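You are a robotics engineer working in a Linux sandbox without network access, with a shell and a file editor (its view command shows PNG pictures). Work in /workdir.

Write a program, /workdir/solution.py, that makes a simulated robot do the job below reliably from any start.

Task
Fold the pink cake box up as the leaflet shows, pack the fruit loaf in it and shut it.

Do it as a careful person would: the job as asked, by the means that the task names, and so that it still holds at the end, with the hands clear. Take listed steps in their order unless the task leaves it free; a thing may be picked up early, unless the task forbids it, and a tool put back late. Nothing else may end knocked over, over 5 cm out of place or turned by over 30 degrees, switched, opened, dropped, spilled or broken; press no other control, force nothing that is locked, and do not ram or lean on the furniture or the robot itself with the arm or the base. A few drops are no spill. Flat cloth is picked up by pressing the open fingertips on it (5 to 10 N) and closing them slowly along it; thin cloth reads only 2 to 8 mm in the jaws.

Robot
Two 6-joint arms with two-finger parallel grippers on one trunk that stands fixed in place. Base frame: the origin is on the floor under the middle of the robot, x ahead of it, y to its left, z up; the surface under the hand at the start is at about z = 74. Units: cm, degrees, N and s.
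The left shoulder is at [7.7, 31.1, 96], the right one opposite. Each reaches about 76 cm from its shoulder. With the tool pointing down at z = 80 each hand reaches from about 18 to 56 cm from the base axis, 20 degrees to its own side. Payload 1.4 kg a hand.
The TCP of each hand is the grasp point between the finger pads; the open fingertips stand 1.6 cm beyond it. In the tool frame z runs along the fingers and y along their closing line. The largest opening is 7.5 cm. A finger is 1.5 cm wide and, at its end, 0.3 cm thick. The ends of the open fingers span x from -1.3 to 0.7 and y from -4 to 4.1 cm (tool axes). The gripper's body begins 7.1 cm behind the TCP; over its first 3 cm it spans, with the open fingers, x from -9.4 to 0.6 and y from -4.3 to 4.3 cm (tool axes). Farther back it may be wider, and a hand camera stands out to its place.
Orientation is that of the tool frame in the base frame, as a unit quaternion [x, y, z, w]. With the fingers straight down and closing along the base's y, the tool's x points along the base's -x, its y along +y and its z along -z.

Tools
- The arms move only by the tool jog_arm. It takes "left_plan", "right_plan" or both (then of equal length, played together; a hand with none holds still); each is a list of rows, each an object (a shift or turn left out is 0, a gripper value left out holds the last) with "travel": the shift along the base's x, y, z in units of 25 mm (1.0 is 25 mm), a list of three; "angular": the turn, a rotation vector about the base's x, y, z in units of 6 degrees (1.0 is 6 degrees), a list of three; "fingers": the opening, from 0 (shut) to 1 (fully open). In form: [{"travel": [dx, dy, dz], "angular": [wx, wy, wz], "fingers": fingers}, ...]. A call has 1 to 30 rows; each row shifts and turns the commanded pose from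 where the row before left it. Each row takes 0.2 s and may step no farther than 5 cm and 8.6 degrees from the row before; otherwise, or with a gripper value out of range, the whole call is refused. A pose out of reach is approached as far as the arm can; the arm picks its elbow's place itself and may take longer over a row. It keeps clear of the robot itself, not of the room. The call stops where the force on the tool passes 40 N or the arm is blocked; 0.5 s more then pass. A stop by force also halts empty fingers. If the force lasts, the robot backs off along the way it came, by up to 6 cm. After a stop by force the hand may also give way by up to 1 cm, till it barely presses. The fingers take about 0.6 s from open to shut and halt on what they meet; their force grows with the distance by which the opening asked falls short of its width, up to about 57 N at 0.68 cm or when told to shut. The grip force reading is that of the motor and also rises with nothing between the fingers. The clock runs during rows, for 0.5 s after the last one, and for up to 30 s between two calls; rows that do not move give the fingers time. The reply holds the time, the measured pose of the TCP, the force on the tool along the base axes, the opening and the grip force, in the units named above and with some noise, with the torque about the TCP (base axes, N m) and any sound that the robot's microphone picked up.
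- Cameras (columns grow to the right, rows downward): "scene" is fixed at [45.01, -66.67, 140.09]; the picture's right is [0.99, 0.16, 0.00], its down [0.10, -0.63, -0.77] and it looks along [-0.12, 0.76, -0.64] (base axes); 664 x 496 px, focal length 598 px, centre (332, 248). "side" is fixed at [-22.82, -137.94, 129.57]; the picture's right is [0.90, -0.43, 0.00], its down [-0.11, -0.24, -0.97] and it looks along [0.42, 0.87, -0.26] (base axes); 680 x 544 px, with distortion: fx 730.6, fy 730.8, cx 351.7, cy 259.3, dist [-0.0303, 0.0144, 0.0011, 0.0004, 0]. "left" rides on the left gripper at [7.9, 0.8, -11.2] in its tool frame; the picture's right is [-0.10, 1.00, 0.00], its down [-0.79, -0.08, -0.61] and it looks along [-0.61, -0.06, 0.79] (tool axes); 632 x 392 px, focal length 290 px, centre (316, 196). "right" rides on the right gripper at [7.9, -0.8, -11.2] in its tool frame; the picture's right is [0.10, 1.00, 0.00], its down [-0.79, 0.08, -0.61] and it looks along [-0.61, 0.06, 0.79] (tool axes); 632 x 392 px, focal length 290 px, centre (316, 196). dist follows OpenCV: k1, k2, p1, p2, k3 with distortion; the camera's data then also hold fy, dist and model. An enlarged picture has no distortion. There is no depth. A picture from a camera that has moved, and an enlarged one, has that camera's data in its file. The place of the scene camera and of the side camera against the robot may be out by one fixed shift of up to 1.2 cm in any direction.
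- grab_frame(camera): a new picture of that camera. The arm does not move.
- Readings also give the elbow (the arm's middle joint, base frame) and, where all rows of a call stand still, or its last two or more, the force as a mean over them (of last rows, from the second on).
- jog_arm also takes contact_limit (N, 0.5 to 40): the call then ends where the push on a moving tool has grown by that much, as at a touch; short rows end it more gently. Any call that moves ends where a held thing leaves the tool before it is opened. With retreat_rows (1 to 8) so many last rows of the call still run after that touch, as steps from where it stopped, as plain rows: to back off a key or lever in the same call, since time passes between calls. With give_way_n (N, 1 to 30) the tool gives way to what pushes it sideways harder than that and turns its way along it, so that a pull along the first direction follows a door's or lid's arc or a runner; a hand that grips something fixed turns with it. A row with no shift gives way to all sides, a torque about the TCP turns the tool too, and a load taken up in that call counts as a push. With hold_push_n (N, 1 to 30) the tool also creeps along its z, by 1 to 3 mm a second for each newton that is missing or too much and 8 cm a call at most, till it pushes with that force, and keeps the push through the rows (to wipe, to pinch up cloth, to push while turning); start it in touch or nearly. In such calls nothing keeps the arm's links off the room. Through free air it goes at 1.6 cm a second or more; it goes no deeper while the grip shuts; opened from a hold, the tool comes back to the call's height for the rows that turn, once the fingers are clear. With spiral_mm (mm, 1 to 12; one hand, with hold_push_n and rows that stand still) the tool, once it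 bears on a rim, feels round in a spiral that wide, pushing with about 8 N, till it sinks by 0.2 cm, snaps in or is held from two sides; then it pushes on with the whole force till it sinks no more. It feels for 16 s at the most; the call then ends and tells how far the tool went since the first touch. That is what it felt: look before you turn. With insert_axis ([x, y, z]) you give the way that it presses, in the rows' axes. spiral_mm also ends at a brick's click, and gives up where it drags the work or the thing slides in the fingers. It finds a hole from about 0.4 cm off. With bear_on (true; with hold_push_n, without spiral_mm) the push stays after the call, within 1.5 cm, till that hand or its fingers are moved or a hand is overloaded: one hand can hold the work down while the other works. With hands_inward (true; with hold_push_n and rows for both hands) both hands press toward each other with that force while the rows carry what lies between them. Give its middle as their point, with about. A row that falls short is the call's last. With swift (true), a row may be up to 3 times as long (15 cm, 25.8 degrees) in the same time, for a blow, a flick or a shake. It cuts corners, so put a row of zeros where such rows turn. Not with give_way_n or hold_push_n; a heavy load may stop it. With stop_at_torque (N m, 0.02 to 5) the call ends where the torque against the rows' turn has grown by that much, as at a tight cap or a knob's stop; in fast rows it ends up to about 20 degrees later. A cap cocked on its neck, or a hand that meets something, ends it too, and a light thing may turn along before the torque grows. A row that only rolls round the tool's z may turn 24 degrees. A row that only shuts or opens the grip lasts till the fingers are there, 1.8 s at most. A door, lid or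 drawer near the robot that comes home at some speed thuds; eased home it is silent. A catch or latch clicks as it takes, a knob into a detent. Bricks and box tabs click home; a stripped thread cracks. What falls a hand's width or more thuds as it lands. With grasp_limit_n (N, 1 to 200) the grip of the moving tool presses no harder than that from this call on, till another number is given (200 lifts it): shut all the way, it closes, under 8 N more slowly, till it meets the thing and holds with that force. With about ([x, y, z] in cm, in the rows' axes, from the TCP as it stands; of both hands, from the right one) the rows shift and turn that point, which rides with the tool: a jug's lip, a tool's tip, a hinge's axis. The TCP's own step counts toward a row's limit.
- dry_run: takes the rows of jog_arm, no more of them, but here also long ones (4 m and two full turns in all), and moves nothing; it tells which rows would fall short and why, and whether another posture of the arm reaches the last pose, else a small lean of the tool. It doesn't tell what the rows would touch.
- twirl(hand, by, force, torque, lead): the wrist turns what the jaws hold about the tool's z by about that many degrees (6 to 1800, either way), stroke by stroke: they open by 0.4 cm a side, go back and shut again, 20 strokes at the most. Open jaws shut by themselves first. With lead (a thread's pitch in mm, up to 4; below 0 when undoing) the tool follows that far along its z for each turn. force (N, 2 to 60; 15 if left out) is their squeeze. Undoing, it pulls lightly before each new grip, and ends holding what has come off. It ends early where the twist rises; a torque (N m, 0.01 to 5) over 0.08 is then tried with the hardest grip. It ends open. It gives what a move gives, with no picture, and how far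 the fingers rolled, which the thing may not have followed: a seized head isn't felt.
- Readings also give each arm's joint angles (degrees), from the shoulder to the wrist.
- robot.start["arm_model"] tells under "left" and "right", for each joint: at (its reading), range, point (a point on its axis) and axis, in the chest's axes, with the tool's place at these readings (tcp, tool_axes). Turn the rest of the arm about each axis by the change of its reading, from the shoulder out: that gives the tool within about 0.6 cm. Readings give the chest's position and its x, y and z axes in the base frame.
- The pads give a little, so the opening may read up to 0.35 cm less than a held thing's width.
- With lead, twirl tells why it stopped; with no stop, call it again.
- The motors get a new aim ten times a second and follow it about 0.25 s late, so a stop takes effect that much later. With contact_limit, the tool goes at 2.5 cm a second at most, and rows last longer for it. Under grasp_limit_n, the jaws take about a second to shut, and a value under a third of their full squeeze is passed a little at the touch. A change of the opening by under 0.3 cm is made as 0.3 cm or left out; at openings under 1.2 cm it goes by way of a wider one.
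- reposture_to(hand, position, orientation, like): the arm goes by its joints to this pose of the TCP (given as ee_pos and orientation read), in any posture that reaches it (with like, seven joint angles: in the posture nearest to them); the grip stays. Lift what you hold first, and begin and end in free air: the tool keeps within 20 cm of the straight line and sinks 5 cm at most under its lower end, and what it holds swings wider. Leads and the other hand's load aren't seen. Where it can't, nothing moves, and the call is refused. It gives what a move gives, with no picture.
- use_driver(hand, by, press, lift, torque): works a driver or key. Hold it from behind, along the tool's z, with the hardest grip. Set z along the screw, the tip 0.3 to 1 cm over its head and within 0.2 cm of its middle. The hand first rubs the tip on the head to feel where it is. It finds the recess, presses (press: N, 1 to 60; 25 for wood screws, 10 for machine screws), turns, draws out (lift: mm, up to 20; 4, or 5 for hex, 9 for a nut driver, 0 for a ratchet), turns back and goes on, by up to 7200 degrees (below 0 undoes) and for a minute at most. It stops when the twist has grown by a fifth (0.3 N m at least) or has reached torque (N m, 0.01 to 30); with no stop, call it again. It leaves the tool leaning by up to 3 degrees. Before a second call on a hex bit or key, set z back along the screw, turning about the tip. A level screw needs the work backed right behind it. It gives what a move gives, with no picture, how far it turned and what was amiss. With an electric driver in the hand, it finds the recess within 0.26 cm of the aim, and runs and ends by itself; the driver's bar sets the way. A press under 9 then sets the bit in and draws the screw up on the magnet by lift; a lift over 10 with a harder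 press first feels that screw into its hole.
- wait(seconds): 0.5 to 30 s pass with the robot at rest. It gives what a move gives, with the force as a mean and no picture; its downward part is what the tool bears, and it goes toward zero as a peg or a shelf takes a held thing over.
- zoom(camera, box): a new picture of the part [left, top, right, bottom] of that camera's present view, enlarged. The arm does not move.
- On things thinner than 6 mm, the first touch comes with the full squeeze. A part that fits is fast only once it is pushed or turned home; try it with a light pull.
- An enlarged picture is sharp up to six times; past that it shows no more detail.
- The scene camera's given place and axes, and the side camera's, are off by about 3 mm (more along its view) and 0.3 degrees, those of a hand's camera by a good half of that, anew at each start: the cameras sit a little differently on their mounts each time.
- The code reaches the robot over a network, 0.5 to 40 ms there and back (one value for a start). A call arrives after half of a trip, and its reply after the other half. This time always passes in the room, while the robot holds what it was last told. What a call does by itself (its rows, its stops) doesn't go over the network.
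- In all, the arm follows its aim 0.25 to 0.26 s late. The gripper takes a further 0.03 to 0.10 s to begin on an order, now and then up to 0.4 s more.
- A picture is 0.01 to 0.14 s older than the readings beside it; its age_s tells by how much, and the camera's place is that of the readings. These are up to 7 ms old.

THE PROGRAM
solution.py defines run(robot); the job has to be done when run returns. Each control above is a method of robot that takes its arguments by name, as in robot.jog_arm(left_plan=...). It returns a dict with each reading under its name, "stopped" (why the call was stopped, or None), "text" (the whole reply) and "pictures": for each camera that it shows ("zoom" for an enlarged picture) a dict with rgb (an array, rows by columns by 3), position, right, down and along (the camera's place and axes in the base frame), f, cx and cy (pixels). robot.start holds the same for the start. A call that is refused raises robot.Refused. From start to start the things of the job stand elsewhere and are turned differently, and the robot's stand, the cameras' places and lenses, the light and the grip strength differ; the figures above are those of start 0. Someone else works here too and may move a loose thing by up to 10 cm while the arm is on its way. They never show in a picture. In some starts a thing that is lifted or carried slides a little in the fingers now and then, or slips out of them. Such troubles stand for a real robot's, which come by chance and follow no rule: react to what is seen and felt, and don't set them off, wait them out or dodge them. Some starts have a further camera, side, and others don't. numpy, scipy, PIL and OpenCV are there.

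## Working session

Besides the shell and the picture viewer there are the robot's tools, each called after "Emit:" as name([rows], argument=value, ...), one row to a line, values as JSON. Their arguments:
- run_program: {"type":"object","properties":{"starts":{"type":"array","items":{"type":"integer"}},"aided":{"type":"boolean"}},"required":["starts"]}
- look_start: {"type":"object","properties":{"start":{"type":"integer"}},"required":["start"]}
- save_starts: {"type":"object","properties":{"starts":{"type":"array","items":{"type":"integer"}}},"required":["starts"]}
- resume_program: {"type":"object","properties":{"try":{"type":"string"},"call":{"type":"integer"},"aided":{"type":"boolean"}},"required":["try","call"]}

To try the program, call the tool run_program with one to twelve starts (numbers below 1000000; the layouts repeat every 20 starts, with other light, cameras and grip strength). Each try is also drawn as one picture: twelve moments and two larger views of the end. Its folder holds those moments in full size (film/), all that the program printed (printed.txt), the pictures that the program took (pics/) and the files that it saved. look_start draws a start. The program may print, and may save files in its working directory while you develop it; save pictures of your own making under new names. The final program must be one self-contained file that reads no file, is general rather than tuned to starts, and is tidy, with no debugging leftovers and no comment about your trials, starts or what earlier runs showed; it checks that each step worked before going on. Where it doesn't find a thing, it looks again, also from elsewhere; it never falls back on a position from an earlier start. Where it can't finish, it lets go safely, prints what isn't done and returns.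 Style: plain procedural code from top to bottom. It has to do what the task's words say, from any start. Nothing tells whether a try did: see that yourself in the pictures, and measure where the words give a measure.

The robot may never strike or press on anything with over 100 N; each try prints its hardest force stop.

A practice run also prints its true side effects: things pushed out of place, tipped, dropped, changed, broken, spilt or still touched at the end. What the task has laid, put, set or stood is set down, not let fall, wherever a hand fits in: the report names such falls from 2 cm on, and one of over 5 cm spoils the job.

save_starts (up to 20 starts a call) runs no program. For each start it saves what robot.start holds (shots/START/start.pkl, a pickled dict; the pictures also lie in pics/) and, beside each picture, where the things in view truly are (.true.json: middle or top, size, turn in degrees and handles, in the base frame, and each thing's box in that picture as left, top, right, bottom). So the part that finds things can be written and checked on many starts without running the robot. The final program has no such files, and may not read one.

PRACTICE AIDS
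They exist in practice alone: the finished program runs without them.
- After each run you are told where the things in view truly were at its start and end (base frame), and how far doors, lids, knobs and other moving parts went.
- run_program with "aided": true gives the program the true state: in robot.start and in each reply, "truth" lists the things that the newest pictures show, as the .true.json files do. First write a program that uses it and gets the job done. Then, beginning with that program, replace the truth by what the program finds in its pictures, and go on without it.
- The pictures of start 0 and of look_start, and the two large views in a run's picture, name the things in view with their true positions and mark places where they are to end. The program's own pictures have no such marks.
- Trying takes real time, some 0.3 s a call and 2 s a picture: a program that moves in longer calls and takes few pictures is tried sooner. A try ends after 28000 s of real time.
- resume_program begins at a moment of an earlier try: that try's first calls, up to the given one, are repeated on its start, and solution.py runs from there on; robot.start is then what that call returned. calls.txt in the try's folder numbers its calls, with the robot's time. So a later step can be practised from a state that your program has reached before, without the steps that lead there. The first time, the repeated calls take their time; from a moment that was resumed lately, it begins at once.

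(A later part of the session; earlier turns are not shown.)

```bash
cd /workdir; ls -la . src tools; cat mk.sh; cat sh.sh; cat mm.sh; wc -l src/*.py tools/*.py
```

```text
.:
total 128
drwxr-xr-x 11 agent agent  4096 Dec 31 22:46 .
drwxr-xr-x 22 root  root   4096 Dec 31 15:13 ..
drwxr-xr-x  2 agent agent  4096 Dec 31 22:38 __pycache__
-rwxr-xr-x  1 agent agent   214 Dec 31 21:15 mk.sh
-rwxr-xr-x  1 agent agent   129 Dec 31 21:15 mm.sh
drwxr-xr-x  4 agent agent  4096 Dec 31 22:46 old
drwxr-xr-x  2 agent agent  4096 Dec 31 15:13 pics
drwxr-xr-x 62 agent agent  4096 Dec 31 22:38 runs
-rwxr-xr-x  1 agent agent   184 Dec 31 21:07 sh.sh
drwxr-xr-x 22 agent agent  4096 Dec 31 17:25 shots
-rwxr-xr-x  1 agent agent   233 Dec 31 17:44 show.sh
-rw-r--r--  1 agent agent 58802 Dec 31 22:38 solution.py
drwxr-xr-x  2 agent agent  4096 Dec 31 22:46 src
drwxr-xr-x  3 agent agent  4096 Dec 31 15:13 start0
drwxr-xr-x  2 agent agent  4096 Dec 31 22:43 tools
drwxr-xr-x  2 agent agent  4096 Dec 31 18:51 v

src:
total 92
drwxr-xr-x  2 agent agent  4096 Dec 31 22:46 .
drwxr-xr-x 11 agent agent  4096 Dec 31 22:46 ..
-rw-r--r--  1 agent agent  3573 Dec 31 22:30 dev.py
-rw-r--r--  1 agent agent  7725 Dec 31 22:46 est.py
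-rw-r--r--  1 agent agent  2978 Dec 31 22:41 exp_close.py
-rw-r--r--  1 agent agent  6048 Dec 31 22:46 find.py
-rw-r--r--  1 agent agent  2317 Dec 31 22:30 kin.py
-rw-r--r--  1 agent agent  3861 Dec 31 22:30 model.py
-rw-r--r--  1 agent agent 10699 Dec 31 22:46 move.py
-rw-r--r--  1 agent agent  4950 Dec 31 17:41 see.py
-rw-r--r--  1 agent agent 28784 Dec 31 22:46 task.py

tools:
total 140
drwxr-xr-x  2 agent agent  4096 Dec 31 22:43 .
drwxr-xr-x 11 agent agent  4096 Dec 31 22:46 ..
-rw-r--r--  1 agent agent   232 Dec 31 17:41 base.py
-rw-r--r--  1 agent agent 79306 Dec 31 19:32 bound.pkl
-rw-r--r--  1 agent agent  1279 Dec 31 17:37 dbg.py
-rw-r--r--  1 agent agent   511 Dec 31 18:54 gap.py
-rw-r--r--  1 agent agent   386 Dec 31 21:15 m.py
-rw-r--r--  1 agent agent  6365 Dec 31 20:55 mock.py
-rw-r--r--  1 agent agent   815 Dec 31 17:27 mont.py
-rw-r--r--  1 agent agent  2950 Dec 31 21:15 opt.py
-rw-r--r--  1 agent agent   363 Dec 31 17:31 rect.py
-rw-r--r--  1 agent agent  1223 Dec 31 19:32 selfc.py
-rw-r--r--  1 agent agent   767 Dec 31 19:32 selfc2.py
-rw-r--r--  1 agent agent  1226 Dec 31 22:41 t_find.py
-rw-r--r--  1 agent agent  1000 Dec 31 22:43 t_top.py
#!/bin/bash
cd /workdir; cat src/kin.py src/model.py src/see.py src/est.py src/find.py src/move.py src/dev.py tools/dbg.py src/task.py src/loaf.py ${1:-src/exp2.py} > solution.py; python3 -m py_compile solution.py
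#!/bin/bash
# short log: sh.sh 'names to drop' cols scale
cd /workdir; W=400 ./show.sh ${2:-4} ${3:-0.7} | sed -E "s/(${1:-zzz}) -?[0-9]+ //g; s/ +/ /g; s/\[ /[/g" | cut -c1-${W:-250}
#!/bin/bash
cd /workdir; python3 tools/m.py "$@" | sed -E 's/r[fu][-+]1\/(front|top|inner|fearL) -?[0-9.]+,? ?//g' | cut -c1-200
   72 src/dev.py
  175 src/est.py
   53 src/exp_close.py
  136 src/find.py
   80 src/kin.py
   92 src/model.py
  220 src/move.py
  103 src/see.py
  669 src/task.py
    3 tools/base.py
   18 tools/dbg.py
   10 tools/gap.py
    6 tools/m.py
  112 tools/mock.py
   15 tools/mont.py
   51 tools/opt.py
    7 tools/rect.py
   25 tools/selfc.py
   12 tools/selfc2.py
   23 tools/t_find.py
   16 tools/t_top.py
 1898 total
```

```bash
cd /workdir; cat src/kin.py src/model.py src/see.py src/est.py
```

```text
import re

import cv2
import numpy as np
from scipy.spatial.transform import Rotation as Rot

HANDS = ('left', 'right')
JOINTS = [0, 1, 3, 4, 5, 6]


def pose(R=None, p=None):
    T = np.eye(4)
    if R is not None:
        T[:3, :3] = R
    if p is not None:
        T[:3, 3] = p
    return T


def turn(axis, deg):
    a = np.asarray(axis, float)
    a = a / np.linalg.norm(a)
    K = np.array([[0, -a[2], a[1]], [a[2], 0, -a[0]], [-a[1], a[0], 0]])
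    t = np.radians(deg)
    return np.eye(3) + np.sin(t) * K + (1 - np.cos(t)) * K @ K


def hinge(point, axis, deg):
    R = turn(axis, deg)
    return pose(R, np.asarray(point) - R @ np.asarray(point, float))


def rotvec(R):
    return Rot.from_matrix(R).as_rotvec(degrees=True)


def read_pose(r, hand):
    return pose(Rot.from_quat(r[hand + '_orientation']).as_matrix(), r[hand + '_ee_pos'])


def read_joints(r, hand):
    return np.array(r[hand + '_joint angles'], float)[JOINTS]


def load_arm(start, hand):
    m = start['arm_model'][hand]
    C = np.array(start['chest axes'], float).T
    o = np.array(start['chest position'], float)
    U, _, Vt = np.linalg.svd(C @ np.array(m['tool_axes'], float).T)
    axes = np.array(m['axis'], float)[JOINTS] @ C.T
    return {'at': np.array(m['at'])[JOINTS], 'range': np.array(m['range'])[JOINTS],
            'point': np.array(m['point'])[JOINTS] @ C.T + o,
            'axis': axes / np.linalg.norm(axes, axis=1)[:, None],
            'tool': pose(U @ Vt, C @ np.array(m['tcp']) + o)}


def forward(arm, q, jac=False):
    T = np.eye(4)
    pts, axs = [], []
    for p, a, d in zip(arm['point'], arm['axis'], q - arm['at']):
        pts.append(T[:3, :3] @ p + T[:3, 3])
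        axs.append(T[:3, :3] @ a)
        T = T @ hinge(p, a, d)
    T = T @ arm['tool']
    if not jac:
        return T
    axs = np.array(axs)
    return T, np.vstack([np.radians(np.cross(axs, T[:3, 3] - np.array(pts))).T, axs.T]), np.array(pts)


def inverse(arm, T, q):
    q = np.array(q, float)
    for _ in range(40):
        F, J, _ = forward(arm, q, True)
        e = np.r_[T[:3, 3] - F[:3, 3], rotvec(T[:3, :3] @ F[:3, :3].T)]
        if np.abs(e).max() < 1e-3:
            break
        step = np.linalg.solve(J.T @ J + 1e-4 * np.eye(6), J.T @ e)
        q += step * min(1, 20 / np.abs(step).max())
    return q, np.abs(e).max()

TABLE = 74.0
CARD = 0.28


def sym(half):
    return half + [(-x, y) for x, y in half[::-1]]


def make_panels():
    """Panels of the flat blank in its own frame (x to its right side, y to the lid, z from mid-card):
    parent, a point on the crease, the crease's axis, outline."""
    P = {'base': (None, None, None, sym([(7.65, -5.15), (7.65, 5.15)])),
         'front': ('base', (0, -5.15), (-1, 0), sym([(7.8, -10.45), (7.8, -5.15)])),
         'top': ('front', (0, -10.45), (-1, 0), sym([(7.4, -11.13), (7.4, -10.45)])),
         'inner': ('top', (0, -11.13), (-1, 0),
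                   sym([(2.35, -16.25), (2.55, -16.55), (5.75, -16.55), (5.95, -16.25), (7.1, -16.25), (7.35, -11.13)])),
         'back': ('base', (0, 5.15), (1, 0), sym([(7.68, 5.15), (7.68, 10.46)])),
         'lid': ('back', (0, 10.46), (1, 0), sym([(7.25, 10.46), (7.25, 19.8)])),
         'flap': ('lid', (0, 19.8), (1, 0), sym([(6.7, 19.8), (5.6, 24.3)]))}
    wing = [(7.25, 11.15), (8.2, 11.3), (9.1, 11.9), (10.0, 12.85), (10.9, 14.25), (11.8, 16.15), (11.8, 17.4), (7.25, 19.1)]
    for s, n in ((1, 'R'), (-1, 'L')):
        P['side' + n] = ('base', (7.65 * s, 0), (0, -s), [(s * x, y) for x, y in
                         [(7.65, -4.85), (12.97, -4.85), (12.97, 4.85), (7.65, 4.85)]])
        P['wing' + n] = ('lid', (7.22 * s, 0), (0, -s), [(s * x, y) for x, y in wing])
        for t, m in ((-1, 'fear'), (1, 'bear')):
            P[m + n] = ('side' + n, (0, 4.82 * t), (t, 0), [(s * x, t * y) for x, y in
                        [(7.98, 4.85), (12.8, 4.85), (12.8, 8.85), (11.85, 10.83), (7.98, 10.83)]])
    out = {}
    for name, (parent, point, axis, poly) in P.items():
        poly = np.array(poly, float)
        if cv2.contourArea(poly.astype(np.float32), True) < 0:
            poly = poly[::-1]
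        out[name] = {'parent': parent, 'poly': poly,
                     'point': parent and np.r_[point, 0.0], 'axis': parent and np.r_[axis, 0.0]}
    return out


PANELS = make_panels()
CREASES = [n for n in PANELS if n != 'base']
SLOTS = [np.array([(a, -4.75), (a, -4.3), (b, -4.3), (b, -4.75)]) for a, b in ((2.38, 6.03), (-6.03, -2.38))]


def box_frame(x, y, yaw):
    return pose(turn([0, 0, 1], yaw), [x, y, TABLE + CARD / 2])


def panel_frames(B, angles):
    F = {'base': B}
    for n in CREASES:
        p = PANELS[n]
        F[n] = F[p['parent']] @ hinge(p['point'], p['axis'], angles.get(n, 0.0))
    return F


def apply(T, P):
    return np.asarray(P, float) @ T[:3, :3].T + T[:3, 3]


def camera_pose(pic):
    U, _, Vt = np.linalg.svd(np.array([pic['right'], pic['down'], pic['along']]).T)
    return pose(U @ Vt, pic['position'])


def project(pic, C, P):
    Q = (np.asarray(P, float) - C[:3, 3]) @ C[:3, :3]
    z = np.maximum(Q[..., 2], 0.5)
    return np.stack([pic['cx'] + pic['f'] * Q[..., 0] / z, pic['cy'] + pic['f'] * Q[..., 1] / z], -1) - 0.5


def outline_samples(step=0.45):
    """Points along the panels' outlines: (panel, place, outward normal, is it a cut edge)."""
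    out = {}
    for name, p in PANELS.items():
        rows = []
        for poly in [p['poly']] + (SLOTS if name == 'base' else []):
            for a, b in zip(poly, np.roll(poly, -1, 0)):
                L = np.linalg.norm(b - a)
                n = np.array([b[1] - a[1], a[0] - b[0]]) / L
                k = int(L / step)
                for t in (np.arange(k) + 0.5) / max(k, 1):
                    x = a + t * (b - a)
                    probe = tuple(x + 0.12 * n)
                    joined = poly is p['poly'] and any(
                        (o == p['parent'] or PANELS[o]['parent'] == name) and
                        cv2.pointPolygonTest(PANELS[o]['poly'].astype(np.float32), probe, False) > 0 for o in PANELS)
                    rows.append([*x, *n, not joined])
        out[name] = np.array(rows)
    return out


SAMPLES = outline_samples()
def make_view(pic, C=None):
    """A picture with its colour maps: 'pink' is red minus green after white balance."""
    rgb = pic['rgb'].astype(np.float32)
    soft = cv2.GaussianBlur(rgb, (0, 0), 1.2) + 4
    a, b = np.log(soft[..., 0] / soft[..., 1]), np.log(soft[..., 2] / soft[..., 1])
    grey = (soft[..., 1] > 60) & (a < 0.17)
    a0, b0 = (np.median(a[grey]), np.median(b[grey])) if grey.mean() > 0.03 else (0.05, -0.03)
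    a, b = a - a0, b - b0
    pink = cv2.GaussianBlur(rgb[..., 0] * np.float32(np.exp(-a0)) - rgb[..., 1], (0, 0), 0.8)
    mask = (a > 0.15) & (b > -0.02) & (pink > 14)
    return {'pic': pic, 'C': camera_pose(pic) if C is None else C, 'pink': pink, 'mask': mask,
            'grey': cv2.GaussianBlur(rgb.mean(2), (0, 0), 0.8), 'crust': (a > 0.35) & (b < -0.2),
            'dark': soft.max(2) < 75, 'hidden': np.zeros(mask.shape, bool)}


def inside(poly, Q, margin):
    """Which points lie in a (nearly convex) outline, by at least the margin."""
    hull = cv2.convexHull(poly.astype(np.float32))[:, 0]
    e = np.roll(hull, -1, 0) - hull
    n = np.c_[e[:, 1], -e[:, 0]] / np.linalg.norm(e, axis=1)[:, None]
    return (Q @ n.T - (hull * n).sum(1)).max(-1) < -margin


def covered(F, eye, X, own, margin=-0.1):
    """Which points are hidden from the eye by another panel."""
    out = np.zeros(len(X), bool)
    for name, T in F.items():
        if name == own:
            continue
        e = (eye - T[:3, 3]) @ T[:3, :3]
        Q = (X - T[:3, 3]) @ T[:3, :3]
        far = Q[:, 2] * np.sign(e[2]) < 0
        if far.any():
            t = e[2] / (e[2] - Q[far, 2])
            out[far] |= inside(PANELS[name]['poly'], e[:2] + t[:, None] * (Q[far, :2] - e[:2]), margin)
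    return out


def visible_outline(view, F):
    """Outline points that the view should show: panel index, place on the panel, pixel, outward normal in the picture."""
    eye, (h, w) = view['C'][:3, 3], view['mask'].shape
    rows = []
    for k, (name, S) in enumerate(SAMPLES.items()):
        T = F[name]
        e = (eye - T[:3, 3]) @ T[:3, :3]
        L = np.c_[S[:, :2], np.full(len(S), np.sign(e[2]) * CARD / 2)]
        X = apply(T, L)
        keep = (S[:, 4] > 0) & (np.abs(e[2]) > 0.15 * np.linalg.norm(e - L, axis=1)) & ((X - eye) @ view['C'][:3, 2] > 3)
        keep[keep] = ~covered(F, eye, X[keep], name)
        L, X, N = L[keep], X[keep], np.c_[S[keep, 2:4], np.zeros(keep.sum())] @ T[:3, :3].T
        u = project(view['pic'], view['C'], X)
        t = project(view['pic'], view['C'], X + 0.05 * np.cross(T[:3, 2], N)) - u
        n = np.c_[t[:, 1], -t[:, 0]] / np.linalg.norm(t, axis=1)[:, None]
        n *= np.sign(((project(view['pic'], view['C'], X + 0.05 * N) - u) * n).sum(1))[:, None]
        rows.append(np.c_[np.full(len(L), k), L, u, n])
    R = np.vstack(rows)
    R = R[(R[:, 4] > 3) & (R[:, 4] < w - 4) & (R[:, 5] > 3) & (R[:, 5] < h - 4)]
    return R[~view['hidden'][R[:, 5].astype(int), R[:, 4].astype(int)]]


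def profiles(image, u, n, offsets, border=cv2.BORDER_REPLICATE):
    P = (u[:, None] + offsets[None, :, None] * n[:, None]).astype(np.float32)
    return cv2.remap(image, P[..., 0], P[..., 1], cv2.INTER_LINEAR, borderMode=border)


def match_outline(view, F, reach):
    """For each outline point the nearest place along its normal where the pink ends."""
    R = visible_outline(view, F)
    if not len(R):
        return R, np.zeros((0, 2)), np.zeros(0, bool)
    u, n = R[:, 4:6], R[:, 6:8]
    t = np.c_[-n[:, 1], n[:, 0]]
    d = np.arange(-reach - 3.0, reach + 3.01, 0.5)
    P = sum(profiles(view['pink'], u + s * t, n, d) for s in (-1.5, 0, 1.5)) / 3
    M = profiles(view['mask'].astype(np.float32), u, n, d)
    H = profiles(view['hidden'].astype(np.float32), u, n, d)
    drop = P[:, 3:-9] - P[:, 9:-3]
    edge = np.where((M[:, :-12] > 0.5) & (H[:, 6:-6] < 0.5) & (drop > 0.3 * P[:, 3:-9]) & (drop > 8), drop, 0)
    peak = np.zeros_like(edge)
    peak[:, 1:-1] = np.where((drop[:, 1:-1] >= drop[:, :-2]) & (drop[:, 1:-1] > drop[:, 2:]), edge[:, 1:-1], 0)
    d = d[6:-6]
    j = np.argmax(np.minimum(peak, 25) / (1 + (2 * d / reach) ** 2), 1).clip(1, len(d) - 2)
    i = np.arange(len(R))
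    l, c, r = drop[i, j - 1], drop[i, j], drop[i, j + 1]
    shift = d[j] + 0.25 * ((l - r) / np.minimum(l - 2 * c + r, -1e-3)).clip(-1, 1)
    return R, u + shift[:, None] * n, peak[i, j] > 0


def descends(name, root):
    return name is not None and (name == root or descends(PANELS[name]['parent'], root))


MOVED_BY = {n: np.array([descends(m, n) for m in PANELS]) for n in CREASES}


def render(view, F, shrink=1):
    h, w = view['mask'].shape
    out = np.zeros((h // shrink, w // shrink), np.uint8)
    for name, T in F.items():
        poly = PANELS[name]['poly']
        u = (project(view['pic'], view['C'], apply(T, np.c_[poly, np.zeros(len(poly))])) + 0.5) / shrink - 0.5
        cv2.fillPoly(out, [np.round(u.clip(-1e4, 1e4) * 8).astype(np.int32)], 1, shift=3)
    return out


# ---------------------------------------------------------------- one estimate of box, creases, arm errors and cameras

S = {}
ANGLE_AT = {n: 3 + i for i, n in enumerate(CREASES)}
ERROR_AT = {'left': slice(17, 38), 'right': slice(38, 59)}
CAMERA_AT = {'left': slice(59, 65), 'right': slice(65, 71), 'scene': slice(71, 77), 'side': slice(77, 83)}
TIP_CORNERS = np.array([[0.62, -3.91, 1.55], [0.62, 3.91, 1.55]])


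def start_estimate():
    arm = [1.5, 1.5, 1.5, 2.5, 2.5, 2.0] + [0.8] * 3 + [0.7] * 3 + [0.5] * 3 + [0.4] * 6
    sigma = [30, 30, 180] + [0.2] * 14 + arm * 2 + ([0.13] * 3 + [0.2] * 3) * 2 + ([0.8] * 3 + [0.35] * 3) * 2
    S['x'] = np.r_[38.0, 10, np.zeros(len(sigma) - 2)]
    S['P'] = np.diag(np.square(sigma))


def loosen(box=(0, 0), **creases):
    """Lets the estimate allow for what a push may have done: the box by (cm, degrees), creases by degrees."""
    d = np.zeros(len(S['x']))
    d[:3] = box[0], box[0], box[1]
    for name, s in creases.items():
        d[ANGLE_AT[name]] = s
    S['P'] = S['P'] + np.diag(d ** 2)


def expect(spread, **creases):
    """Sets the creases to the angles that they should have now."""
    for name, a in creases.items():
        i = ANGLE_AT[name]
        S['x'][i] = a
        S['P'][i, :] = S['P'][:, i] = 0
        S['P'][i, i] = spread ** 2


def box(x=None):
    return box_frame(*(S['x'] if x is None else x)[:3])


def frames(x=None):
    x = S['x'] if x is None else x
    return panel_frames(box(x), dict(zip(CREASES, x[3:17])))


def angle(name):
    return S['x'][ANGLE_AT[name]]


def error_basis(hand, q):
    """How the arm's unknown joint offsets, sag and mounting shift and turn the tool from where it is read."""
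    _, J, _ = forward(S['arm'][hand], q, True)
    return np.hstack([J, (J * J[2] * 1.9)[:, 1:4], np.eye(6), J * (q - [35, 30, 95, 50, 90, 0]) / 57])


def nudged(T, e):
    return pose(Rot.from_rotvec(e[3:], degrees=True).as_matrix() @ T[:3, :3], T[:3, 3] + e[:3])


def tool(hand):
    """Where the hand truly is."""
    r = S['reading']
    return nudged(read_pose(r, hand), error_basis(hand, read_joints(r, hand)) @ S['x'][ERROR_AT[hand]])


def place_camera(view, x):
    """Sets the view's camera pose from the estimate; returns its pivot and how the estimate moves it."""
    name, C = view['name'], camera_pose(view['pic'])
    D = np.zeros((6, len(x)))
    if name in HANDS:
        M = view['read']
        D[:, ERROR_AT[name]] = view['basis']
        D[:3, CAMERA_AT[name]][:, :3] = D[3:, CAMERA_AT[name]][:, 3:] = M[:3, :3]
    else:
        M = C
        D[:, CAMERA_AT[name]] = np.eye(6)
    T = nudged(M, D @ x + view['jitter'])
    view['C'] = T @ np.linalg.inv(M) @ C
    return T[:3, 3], D


def view_of(name, pic):
    view = make_view(pic)
    view.update(name=name, jitter=np.zeros(6))
    if name in HANDS:
        view.update(read=read_pose(S['reading'], name), basis=error_basis(name, read_joints(S['reading'], name)))
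    solid = cv2.morphologyEx((view['dark'] & ~view['mask']).astype(np.uint8), cv2.MORPH_OPEN, np.ones((11, 11), np.uint8))
    view['hidden'] = cv2.dilate(solid, np.ones((9, 9), np.uint8)) > 0
    place_camera(view, S['x'])
    return view


def observe(H, residual, noise):
    K = S['P'] @ H.T @ np.linalg.inv(H @ S['P'] @ H.T + noise ** 2 * np.eye(len(H)))
    S['x'] = S['x'] + K @ residual
    S['P'] = S['P'] - K @ H @ S['P']


def calibrate_mount(hand, pic):
    """Finds how the camera sits on the hand from where it shows the two open fingertips."""
    K = np.linalg.inv(read_pose(S['reading'], hand)) @ camera_pose(pic)
    g = cv2.GaussianBlur(pic['rgb'].astype(np.float32).max(2), (0, 0), 0.6)
    for corner, nominal in zip(TIP_CORNERS, project(pic, K, TIP_CORNERS)):
        x0, y0 = int(nominal[0]) - 14, int(nominal[1]) - 12
        sub = cv2.resize(g[y0:y0 + 34, x0:x0 + 28], None, fx=4, fy=4, interpolation=cv2.INTER_CUBIC)
        low, high = np.percentile(sub[-24:], 15), np.median(sub[:24])
        count, label, stats, _ = cv2.connectedComponentsWithStats((sub < (low + high) / 2).astype(np.uint8))
        if high - low < 35 or count < 2:
            continue
        ys, xs = np.nonzero(label == 1 + np.argmax(stats[1:, 4]))
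        top = np.sort(ys)[min(6, len(ys) - 1)]
        seen = np.array([x0 + (xs[ys <= top + 12].mean() + 0.5) / 4 - 0.5, y0 + (top + 0.5) / 4 - 0.5])
        if np.linalg.norm(seen - nominal) < 10:
            H = np.zeros((2, len(S['x'])))
            H[:, CAMERA_AT[hand]] = np.array([(project(pic, nudged(np.eye(4), 0.01 * e) @ K, corner) - nominal) / 0.01
                                              for e in np.eye(6)]).T
            observe(H, seen - nominal - H @ S['x'], 0.6)


def fit(views, x, spans):
    """Fits the estimate, from x on, to the outlines in the views. Returns it with its covariance."""
    n = len(x)
    x = x.copy()
    jitter = np.concatenate([np.repeat((0.05, 0.12) if v['name'] in HANDS else (0.01, 0.01), 3) for v in views])
    prior = np.diag(np.r_[np.zeros(n), jitter ** -2.0])
    prior[:n, :n] = np.linalg.inv(S['P'])
    for v in views:
        v['jitter'] = np.zeros(6)
        place_camera(v, x)
    for reach in spans:
        found = [match_outline(v, frames(x), reach) for v in views]
        for _ in range(3):
            F = frames(x)
            stack = np.array(list(F.values()))
            A, g = prior.copy(), prior @ np.concatenate([S['x'] - x] + [-v['jitter'] for v in views])
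            for k, (v, (R, target, ok)) in enumerate(zip(views, found)):
                pivot, D = place_camera(v, x)
                R, target, C = R[ok], target[ok], v['C']
                part, normal = R[:, 0].astype(int), R[:, 6:8]
                X = np.einsum('nij,nj->ni', stack[part, :3, :3], R[:, 1:4]) + stack[part, :3, 3]
                Q = (X - C[:3, 3]) @ C[:3, :3]
                G = v['pic']['f'] / Q[:, 2:] * np.c_[normal, -(normal * Q[:, :2]).sum(1) / Q[:, 2]] @ C[:3, :3].T
                miss = ((target - project(v['pic'], C, X)) * normal).sum(1)
                J = np.zeros((len(R), len(A)))
                J[:, n + 6 * k:n + 6 * k + 6] = twist = -np.c_[G, np.radians(np.cross(X - pivot, G))]
                J[:, :n] = twist @ D
                J[:, :3] = np.c_[G[:, :2], np.radians(np.cross(X - F['base'][:3, 3], G)[:, 2])]
                for name, i in ANGLE_AT.items():
                    T, p = F[name], PANELS[name]
                    J[:, i] = MOVED_BY[name][part] * np.radians(np.cross(X - apply(T, p['point']), G) @ (T[:3, :3] @ p['axis']))
                noise = np.hypot(0.05 * v['pic']['f'] / Q[:, 2], 0.6) + 0.4 * (reach - 3)
                w = 0.25 / (np.hypot(0.05 * v['pic']['f'] / Q[:, 2], 0.6) * noise) / (1 + (miss / noise / 1.5) ** 2) ** 2
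                A += J.T @ (w[:, None] * J)
                g += J.T @ (w * miss)
            step = np.linalg.solve(A, g)
            x += step[:n]
            for v, s in zip(views, step[n:].reshape(-1, 6)):
                v['jitter'] += s
                place_camera(v, x)
    return x, np.linalg.inv(A)[:n, :n]


def grab(name, around=None, radius=17):
    """A view from a hand camera, or from a fixed camera enlarged around a point."""
    robot = S['robot']
    if name in HANDS or around is None:
        return view_of(name, robot.grab_frame(camera=name)['pictures'][name])
    pic = robot.start['pictures'][name]
    C = camera_pose(pic)
    u, v = project(pic, C, around)
    rows, cols = pic['rgb'].shape[:2]
    h = min(radius * pic['f'] / np.linalg.norm(around - C[:3, 3]), rows / 2)
    w = h * cols / rows
    u, v = np.clip(u, w, cols - w), np.clip(v, h, rows - h)
    return view_of(name, robot.zoom(camera=name, box=[float(a) for a in (u - w, v - h, u + w, v + h)])['pictures']['zoom'])
```

```bash
cd /workdir; cat src/find.py src/move.py
```

```text
# ---------------------------------------------------------------- finding the box and the loaf

CELL = 0.5
GRID = np.stack(np.meshgrid(np.arange(-10, 90, CELL), np.arange(-50, 62, CELL), [TABLE + CARD], indexing='ij'), -1)[:, :, 0]


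def wrap(deg):
    return (deg + 180) % 360 - 180


def tally(views, x):
    """How many of the outline points that the views should show are there, and how many they are in all."""
    hits = total = 0
    for view in views:
        place_camera(view, x)
        R, target, ok = match_outline(view, frames(x), 4)
        hits, total = hits + (ok & (np.linalg.norm(target - R[:, 4:6], axis=1) < 3)).sum(), total + len(R)
    return hits, total


def agreement(views, x):
    hits, total = tally(views, x)
    return hits / max(total, 60)


def likeness(views, x):
    """Rates an estimate: outline that is there counts for it; outline that isn't, and wrongly coloured areas, against it."""
    hits, total = tally(views, x)
    wrong = 0
    for view in views:
        drawn = render(view, frames(x), 4) > 0
        seen, blind = (m[2::4, 2::4][:drawn.shape[0], :drawn.shape[1]] for m in (view['mask'], view['hidden'] | view['crust']))
        wrong += ((drawn != seen) & ~blind).sum()
    return hits - 0.5 * (total - hits) - 0.15 * wrong


def scan_crease(views, name, angles):
    """Sets a crease to that one of the angles at which the box is most like the views."""
    def at(a):
        x = S['x'].copy()
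        x[ANGLE_AT[name]] = a
        return x
    expect(4, **{name: max(angles, key=lambda a: likeness(views, at(a)))})


def table_map(view):
    """What a view says of each cell of the table: above 0 where pink card hides it, below 0 where it is bare."""
    u = project(view['pic'], view['C'], GRID).astype(np.float32)
    evidence = np.where(view['mask'], 1, np.where(view['hidden'], 0, -0.5)).astype(np.float32)
    weight = ((GRID - view['C'][:3, 3]) @ view['C'][:3, 2] > 3) * (1 if view['name'] in HANDS else 2)
    return (cv2.remap(evidence, u[..., 0], u[..., 1], cv2.INTER_NEAREST) * weight).astype(np.float32)


def shadow(view, x, half=56):
    """The cells round the box's middle that it hides from the camera."""
    out, eye = np.zeros((2 * half + 1, 2 * half + 1), np.float32), view['C'][:3, 3]
    for name, T in frames(x).items():
        P = apply(T, np.c_[PANELS[name]['poly'], np.zeros(len(PANELS[name]['poly']))])
        P = eye + (P - eye) * ((TABLE + CARD - eye[2]) / np.minimum(P[:, 2] - eye[2], -2))[:, None]
        cv2.fillPoly(out, [np.round((P[:, 1::-1] - x[1::-1]) / CELL + half).astype(np.int32)], 1)
    return out


def likely_places(views):
    """Tries the box, folded as it is, at all places and turns. Returns the three best unlike ones."""
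    maps, found, best = [table_map(v) for v in views], [], []
    near = np.linalg.norm(GRID[..., :2] - [38, 8], axis=2) < 36
    for yaw in range(-180, 180, 6):
        x = np.r_[S['x'][:2], yaw, S['x'][3:]]
        score = near * sum(cv2.dilate(cv2.filter2D(m, -1, shadow(v, x), borderType=cv2.BORDER_CONSTANT),
                                      np.ones((9, 9) if v['name'] in HANDS else (3, 3))) for v, m in zip(views, maps))
        cell = np.unravel_index(np.argmax(cv2.GaussianBlur(score, (0, 0), 2)), score.shape)
        found.append((score.max(), *GRID[cell][:2], yaw))
    for _, *place in sorted(found, reverse=True):
        if all(abs(wrap(place[2] - p[2])) > 25 for p in best):
            best.append(place)
    return best[:3]


def locate_box(views):
    """Finds the box anywhere in the views. Tells whether it did."""
    before, fits = (S['x'], S['P']), []
    for place in [before[0][:3]] + likely_places(views):
        S['x'], S['P'] = np.r_[place, before[0][3:]], before[1].copy()
        S['P'][:3] = S['P'][:, :3] = 0
        loosen((1.5, 4))
        x, P = fit(views, S['x'], (40, 30, 20, 12, 8, 5, 3, 3))
        fits.append((agreement(views, x), x, P))
    quality, x, P = max(fits, key=lambda f: f[0])
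    S['x'], S['P'] = (x, P) if quality > 0.5 else before
    for view in views:
        place_camera(view, S['x'])
    return quality > 0.5


def look(*cameras, **ranges):
    """Updates the estimate from new pictures. Creases whose angle is in doubt are searched for over a range (low, high)."""
    views = [grab(name, box()[:3, 3]) for name in cameras]
    loosen(**{name: 15 for name in ranges})
    x, P = fit(views, S['x'], (25, 15, 8, 5, 3, 3))
    if ranges:
        before, S['x'] = S['x'], x
        for name, (low, high) in ranges.items():
            scan_crease(views, name, np.arange(low, high + 1, 4))
            before[ANGLE_AT[name]] = angle(name)
        x, S['x'] = S['x'], before
        x, P = fit(views, x, (6, 4, 3, 3))
    if agreement(views, x) < 0.3:
        raise Failed('the box is not where it was')
    S['x'], S['P'] = x, P
    return views


def on_plane(view, pixels, z):
    """Where the rays through pixels meet the level z."""
    pic, C = view['pic'], view['C']
    rays = np.c_[(np.asarray(pixels, float) + 0.5 - [pic['cx'], pic['cy']]) / pic['f'], np.ones(len(pixels))] @ C[:3, :3].T
    return C[:3, 3] + rays * ((z - C[2, 3]) / np.minimum(rays[:, 2], -0.05))[:, None]


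def see_loaf(view, height=0.0):
    """The top of a loaf that stands at a height above the table, as (x, y, yaw, how far its outline is from a whole loaf's), or None."""
    mask = cv2.morphologyEx(view['crust'].astype(np.uint8), cv2.MORPH_OPEN, np.ones((3, 3), np.uint8))
    mask = cv2.morphologyEx(mask, cv2.MORPH_CLOSE, np.ones((9, 9), np.uint8))
    best = None
    for contour in cv2.findContours(mask, cv2.RETR_EXTERNAL, cv2.CHAIN_APPROX_NONE)[0]:
        P = on_plane(view, contour[:, 0], TABLE + height + 2.65)[:, :2].astype(np.float32)
        (x, y), (a, b), yaw = cv2.minAreaRect(P)
        if a < b:
            a, b, yaw = b, a, yaw + 90
        misfit = abs(a - 10.9) + 2 * abs(b - 5.1)
        if a * b > 8 and a < 16 and b < 9 and 12 < x < 70 and abs(y) < 50 and (best is None or misfit < best[3]):
            best = x, y, yaw, misfit
    return best


# ---------------------------------------------------------------- moving the arms

TIP = np.array([0.0, 0.0, 1.6])
STIFFNESS = np.array([80.0, 80, 80, 10, 10, 10])


class Failed(Exception):
    """A step can't be done."""


def start_motion(robot):
    r = robot.start
    S.update(robot=robot, reading=r, arm={h: load_arm(r, h) for h in HANDS}, width={h: r[h + '_width'] for h in HANDS},
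             lag={h: np.array([[0.45, 1.6, 1.1, 1.1, 0.45, 0.6], [-0.45, -1.9, -1.3, -1.3, -0.45, -0.6]]) for h in HANDS},
             clicks=0, loaded=False, command={}, goal={}, aim={}, way={}, run={}, push={}, strain={})
    for h in HANDS:
        take_over(h)


def joints(hand):
    return inverse(S['arm'][hand], read_pose(S['reading'], hand), read_joints(S['reading'], hand))[0]


def take_over(hand):
    """Starts the hand's command afresh from where it stands."""
    S['command'][hand], S['goal'][hand] = joints(hand), joints(hand)
    S['aim'][hand], S['way'][hand], S['run'][hand] = tool(hand), np.zeros(6), np.zeros(6)
    S['push'][hand], S['strain'][hand] = np.zeros(3), np.zeros(6)


def strain(hand, q, force, ref):
    """By how many degrees the soft joints must be led for a point of the hand to push with a force."""
    T, J, _ = forward(S['arm'][hand], q, True)
    torque = np.degrees(J[:3]).T @ force + J[3:].T @ np.cross(T[:3, :3] @ ref, force)
    return np.degrees(torque / 100 / STIFFNESS)


def solve(hand, T, q):
    """The joint readings at which the hand truly has this pose, or None."""
    arm = S['arm'][hand]
    for _ in range(3):
        last = q
        q, miss = inverse(arm, nudged(T, -error_basis(hand, q) @ S['x'][ERROR_AT[hand]]), q)
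        if np.abs(q - last).max() < 1:
            break
    room = np.minimum(q - arm['range'][:, 0], arm['range'][:, 1] - q)
    return q if miss < 0.01 and (room > [3, 3, 8, 3, 3, 3]).all() else None


def between(A, B, t):
    return pose(Rot.from_rotvec(t * rotvec(B[:3, :3] @ A[:3, :3].T), degrees=True).as_matrix() @ A[:3, :3],
                A[:3, 3] + t * (B[:3, 3] - A[:3, 3]))


def rows_between(hand, start, end, count=None):
    """The equal rows from one joint command to another; as few as the step limits allow unless a count is given."""
    A, B = forward(S['arm'][hand], start), forward(S['arm'][hand], end)
    shift, spin = B[:3, 3] - A[:3, 3], rotvec(B[:3, :3] @ A[:3, :3].T)
    n = count or int(max(np.linalg.norm(shift) / 4.8, np.linalg.norm(spin) / 8.4)) + 1
    return [{'travel': (shift / n / 2.5).tolist(), 'angular': (spin / n / 6).tolist()} for _ in range(n)]


def send(commands, widths, **options):
    """Plays joint commands ({hand: list}) and finger openings ({hand: list}) as rows.
    The robot stops whenever card or cake leaves a grip; then the rest is played and the caller checks the grip."""
    count, done, slips = len(next(iter(commands.values()))), 0, 0
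    commands = {h: commands.get(h, [S['command'][h]] * count) for h in HANDS}
    while done < count:
        rows, steps, last = {h: [] for h in HANDS}, [], dict(S['command'])
        for i in range(done, count):
            n = max(len(rows_between(h, last[h], commands[h][i])) for h in HANDS)
            if steps and len(steps) + n > 30:
                break
            for h in HANDS:
                fingers = {'fingers': float(np.clip(widths[h][i] / 7.5, 0, 1))} if h in widths else {}
                rows[h] += [{**row, **fingers} for row in rows_between(h, last[h], commands[h][i], n)]
                last[h] = commands[h][i]
            steps += [i] * n
        r = S['reading'] = S['robot'].jog_arm(left_plan=rows['left'], right_plan=rows['right'], **options)
        S['clicks'] += sum(line.count('click') for line in r['text'].splitlines() if line.startswith('heard'))
        trouble = r['stopped'] or next((k + ': ' + str(r[k]) for k in r if 'out of reach' in k), None)
        if not trouble:
            S['command'], done = last, steps[-1] + 1
        elif 'left the tool' in trouble and slips < 6:
            row = re.search(r'row (\d+)', trouble)
            S['command'], slips = {h: joints(h) for h in HANDS}, slips + 1
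            done = steps[min(int(row[1]), len(steps)) - 1 if row else -1]
        else:
            for h in HANDS:
                take_over(h)
            raise Failed(trouble)
    S['width'].update({h: w[-1] for h, w in widths.items()})


def follow(goals, widths=None, strains=None, free=False, rest=1, **options):
    """Leads the arms through joint goals, each command ahead of its goal by the joint's friction."""
    commands, widths = {}, {h: list(w) + [w[-1]] * rest for h, w in (widths or {}).items()}
    for h, path in goals.items():
        commands[h], c = [], S['command'][h]
        for q, lead in zip(path, strains[h] if strains else np.zeros((len(path), 6))):
            d = q - S['goal'][h]
            give = d + 0.05 * (lead - S['strain'][h])
            way = np.where(np.abs(give) > 0.01, np.sign(give), S['way'][h])
            c = np.where(way == S['way'][h], c + d - S['strain'][h], q + np.where(way > 0, *S['lag'][h])) + lead
            S['strain'][h] = lead
            S['run'][h] = np.where(way == S['way'][h], S['run'][h], 0) + np.abs(d)
            S['goal'][h], S['way'][h] = q, way
            commands[h].append(c)
        commands[h] += [c] * rest
    send(commands, widths, **options)
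    for h in goals if free else ():
        lead = S['command'][h] - joints(h)
        for j in np.nonzero(S['run'][h] > 1.5)[0]:
            lag = S['lag'][h][int(S['way'][h][j] < 0)]
            lag[j] += 0.4 * np.clip(lead[j] - lag[j], -1, 1)


def move(paths, speed=12.0, width=None, push=None, ref=TIP, **options):
    """Moves the hands together along straight lines through true poses ({hand: pose or list})."""
    paths = {h: [S['aim'][h]] + (p if isinstance(p, list) else [p]) for h, p in paths.items()}
    goals, widths = {h: [] for h in paths}, {h: [] for h in width or {}}
    opening = {h: [S['width'][h]] + list(np.broadcast_to(w, len(paths[h]) - 1)) for h, w in (width or {}).items()}
    forces = {h: np.vstack([S['push'][h], np.broadcast_to((push or {}).get(h, np.zeros(3)), (len(p) - 1, 3))])
              for h, p in paths.items()}
    strains = {h: [] for h in paths}
    for k in range(len(next(iter(paths.values()))) - 1):
        far = max(max(np.linalg.norm(p[k + 1][:3, 3] - p[k][:3, 3]) / (0.2 * speed), np.linalg.norm(forces[h][k + 1] - forces[h][k]) / 4,
                      np.linalg.norm(rotvec(p[k + 1][:3, :3] @ p[k][:3, :3].T)) / min(7.0, 1.2 * speed)) for h, p in paths.items())
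        n = max(1, int(far + 0.999))
        for h, p in paths.items():
            for t in np.arange(1, n + 1) / n:
                q = solve(h, between(p[k], p[k + 1], t), goals[h][-1] if goals[h] else S['goal'][h])
                if q is None:
                    raise Failed('the %s hand does not reach %s' % (h, p[k + 1][:3, 3].round(1)))
                goals[h].append(q)
                strains[h].append(strain(h, q, forces[h][k] + t * (forces[h][k + 1] - forces[h][k]), ref))
                if h in widths:
                    widths[h].append(opening[h][k] + t * (opening[h][k + 1] - opening[h][k]))
    for h, p in paths.items():
        S['aim'][h], S['push'][h] = p[-1], forces[h][-1]
    follow(goals, widths, strains, **options)


def settle(*hands, within=0.1):
    """Corrects free hands till they are where they are meant to be."""
    for _ in range(3):
        commands = {}
        for h in hands:
            T, A = tool(h), S['aim'][h]
            if np.linalg.norm(apply(T, TIP) - apply(A, TIP)) > within or np.linalg.norm(rotvec(T[:3, :3] @ A[:3, :3].T)) > 1.2:
                q = solve(h, A, S['goal'][h])
                if q is None:
                    continue
                miss = q - joints(h)
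                way = np.where(np.abs(miss) > 0.08, np.sign(miss), S['way'][h])
                c = np.where(way == S['way'][h], S['command'][h] + miss, q + np.where(way > 0, *S['lag'][h]) + S['strain'][h])
                S['goal'][h], S['way'][h], S['run'][h] = q, way, np.zeros(6)
                commands[h] = [c] * 2
        if not commands:
            return
        send(commands, {})


def grip(rest=3, **widths):
    options = {k: widths.pop(k) for k in list(widths) if k not in HANDS}
    send({h: [S['command'][h]] * rest for h in widths}, {h: [w] * rest for h, w in widths.items()}, **options)


def posture(hand, T):
    """Joint readings for a pose, whatever the arm's present posture."""
    foot = S['arm'][hand]['point'][0]
    swing = np.degrees(np.arctan2(T[1, 3] - foot[1], T[0, 3] - foot[0]))
    for roll in (0, -80, 80):
        q = solve(hand, T, np.array([swing, 30, 90, 50, 90, roll]))
        if q is not None:
            return q
    return None


def reaches(hand, *poses):
    return all(posture(hand, T) is not None for T in poses)


def travel(targets, height=8.0, width=None, speed=18.0):
    """Takes free hands up, over at a height above the table, and down to poses."""
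    def lifted(T):
        return raised(T, max(0.0, TABLE + height - apply(T, TIP)[2]))
    move({h: lifted(S['aim'][h]) for h in targets}, speed, free=True)
    ends = {h: posture(h, lifted(T)) for h, T in targets.items()}
    for h, q in ends.items():
        if q is None:
            raise Failed('the %s hand does not reach %s' % (h, lifted(targets[h])[:3, 3].round(1)))
    n = int(max(np.abs((q - S['goal'][h]) / [4, 4, 5, 6, 6, 7]).max() for h, q in ends.items())) + 1
    follow({h: np.linspace(S['goal'][h], q, n + 1)[1:] for h, q in ends.items()},
           {h: np.linspace(S['width'][h], w, n + 1)[1:] for h, w in (width or {}).items()}, free=True)
    S['aim'].update({h: lifted(T) for h, T in targets.items()})
    if any(not np.allclose(S['aim'][h], T) for h, T in targets.items()):
        move(targets, min(speed, 10), free=True)


def wait(seconds):
    S['reading'] = S['robot'].wait(seconds=seconds)


def hand_at(point, facing, lean=0.0, toward=0.0, ref=TIP, frame=None):
    """The tool pose, in the box's frame, with its point ref at the given point (z from the table), its camera side
    turned to the azimuth facing, and its body leaning by lean degrees to the azimuth toward."""
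    R = turn([-np.sin(np.radians(toward)), np.cos(np.radians(toward)), 0], lean) @ turn([0, 0, 1], facing) @ np.diag([1.0, -1, -1])
    return (box() if frame is None else frame) @ pose(R, np.asarray(point, float) - [0, 0, CARD / 2] - R @ ref)


def raised(T, dz):
    return pose(p=[0, 0, dz]) @ T


def tip(hand, ref=TIP):
    """Where a point of the hand is, in the box's frame with z from the table."""
    return apply(np.linalg.inv(box()) @ tool(hand), ref) + [0, 0, CARD / 2]
```

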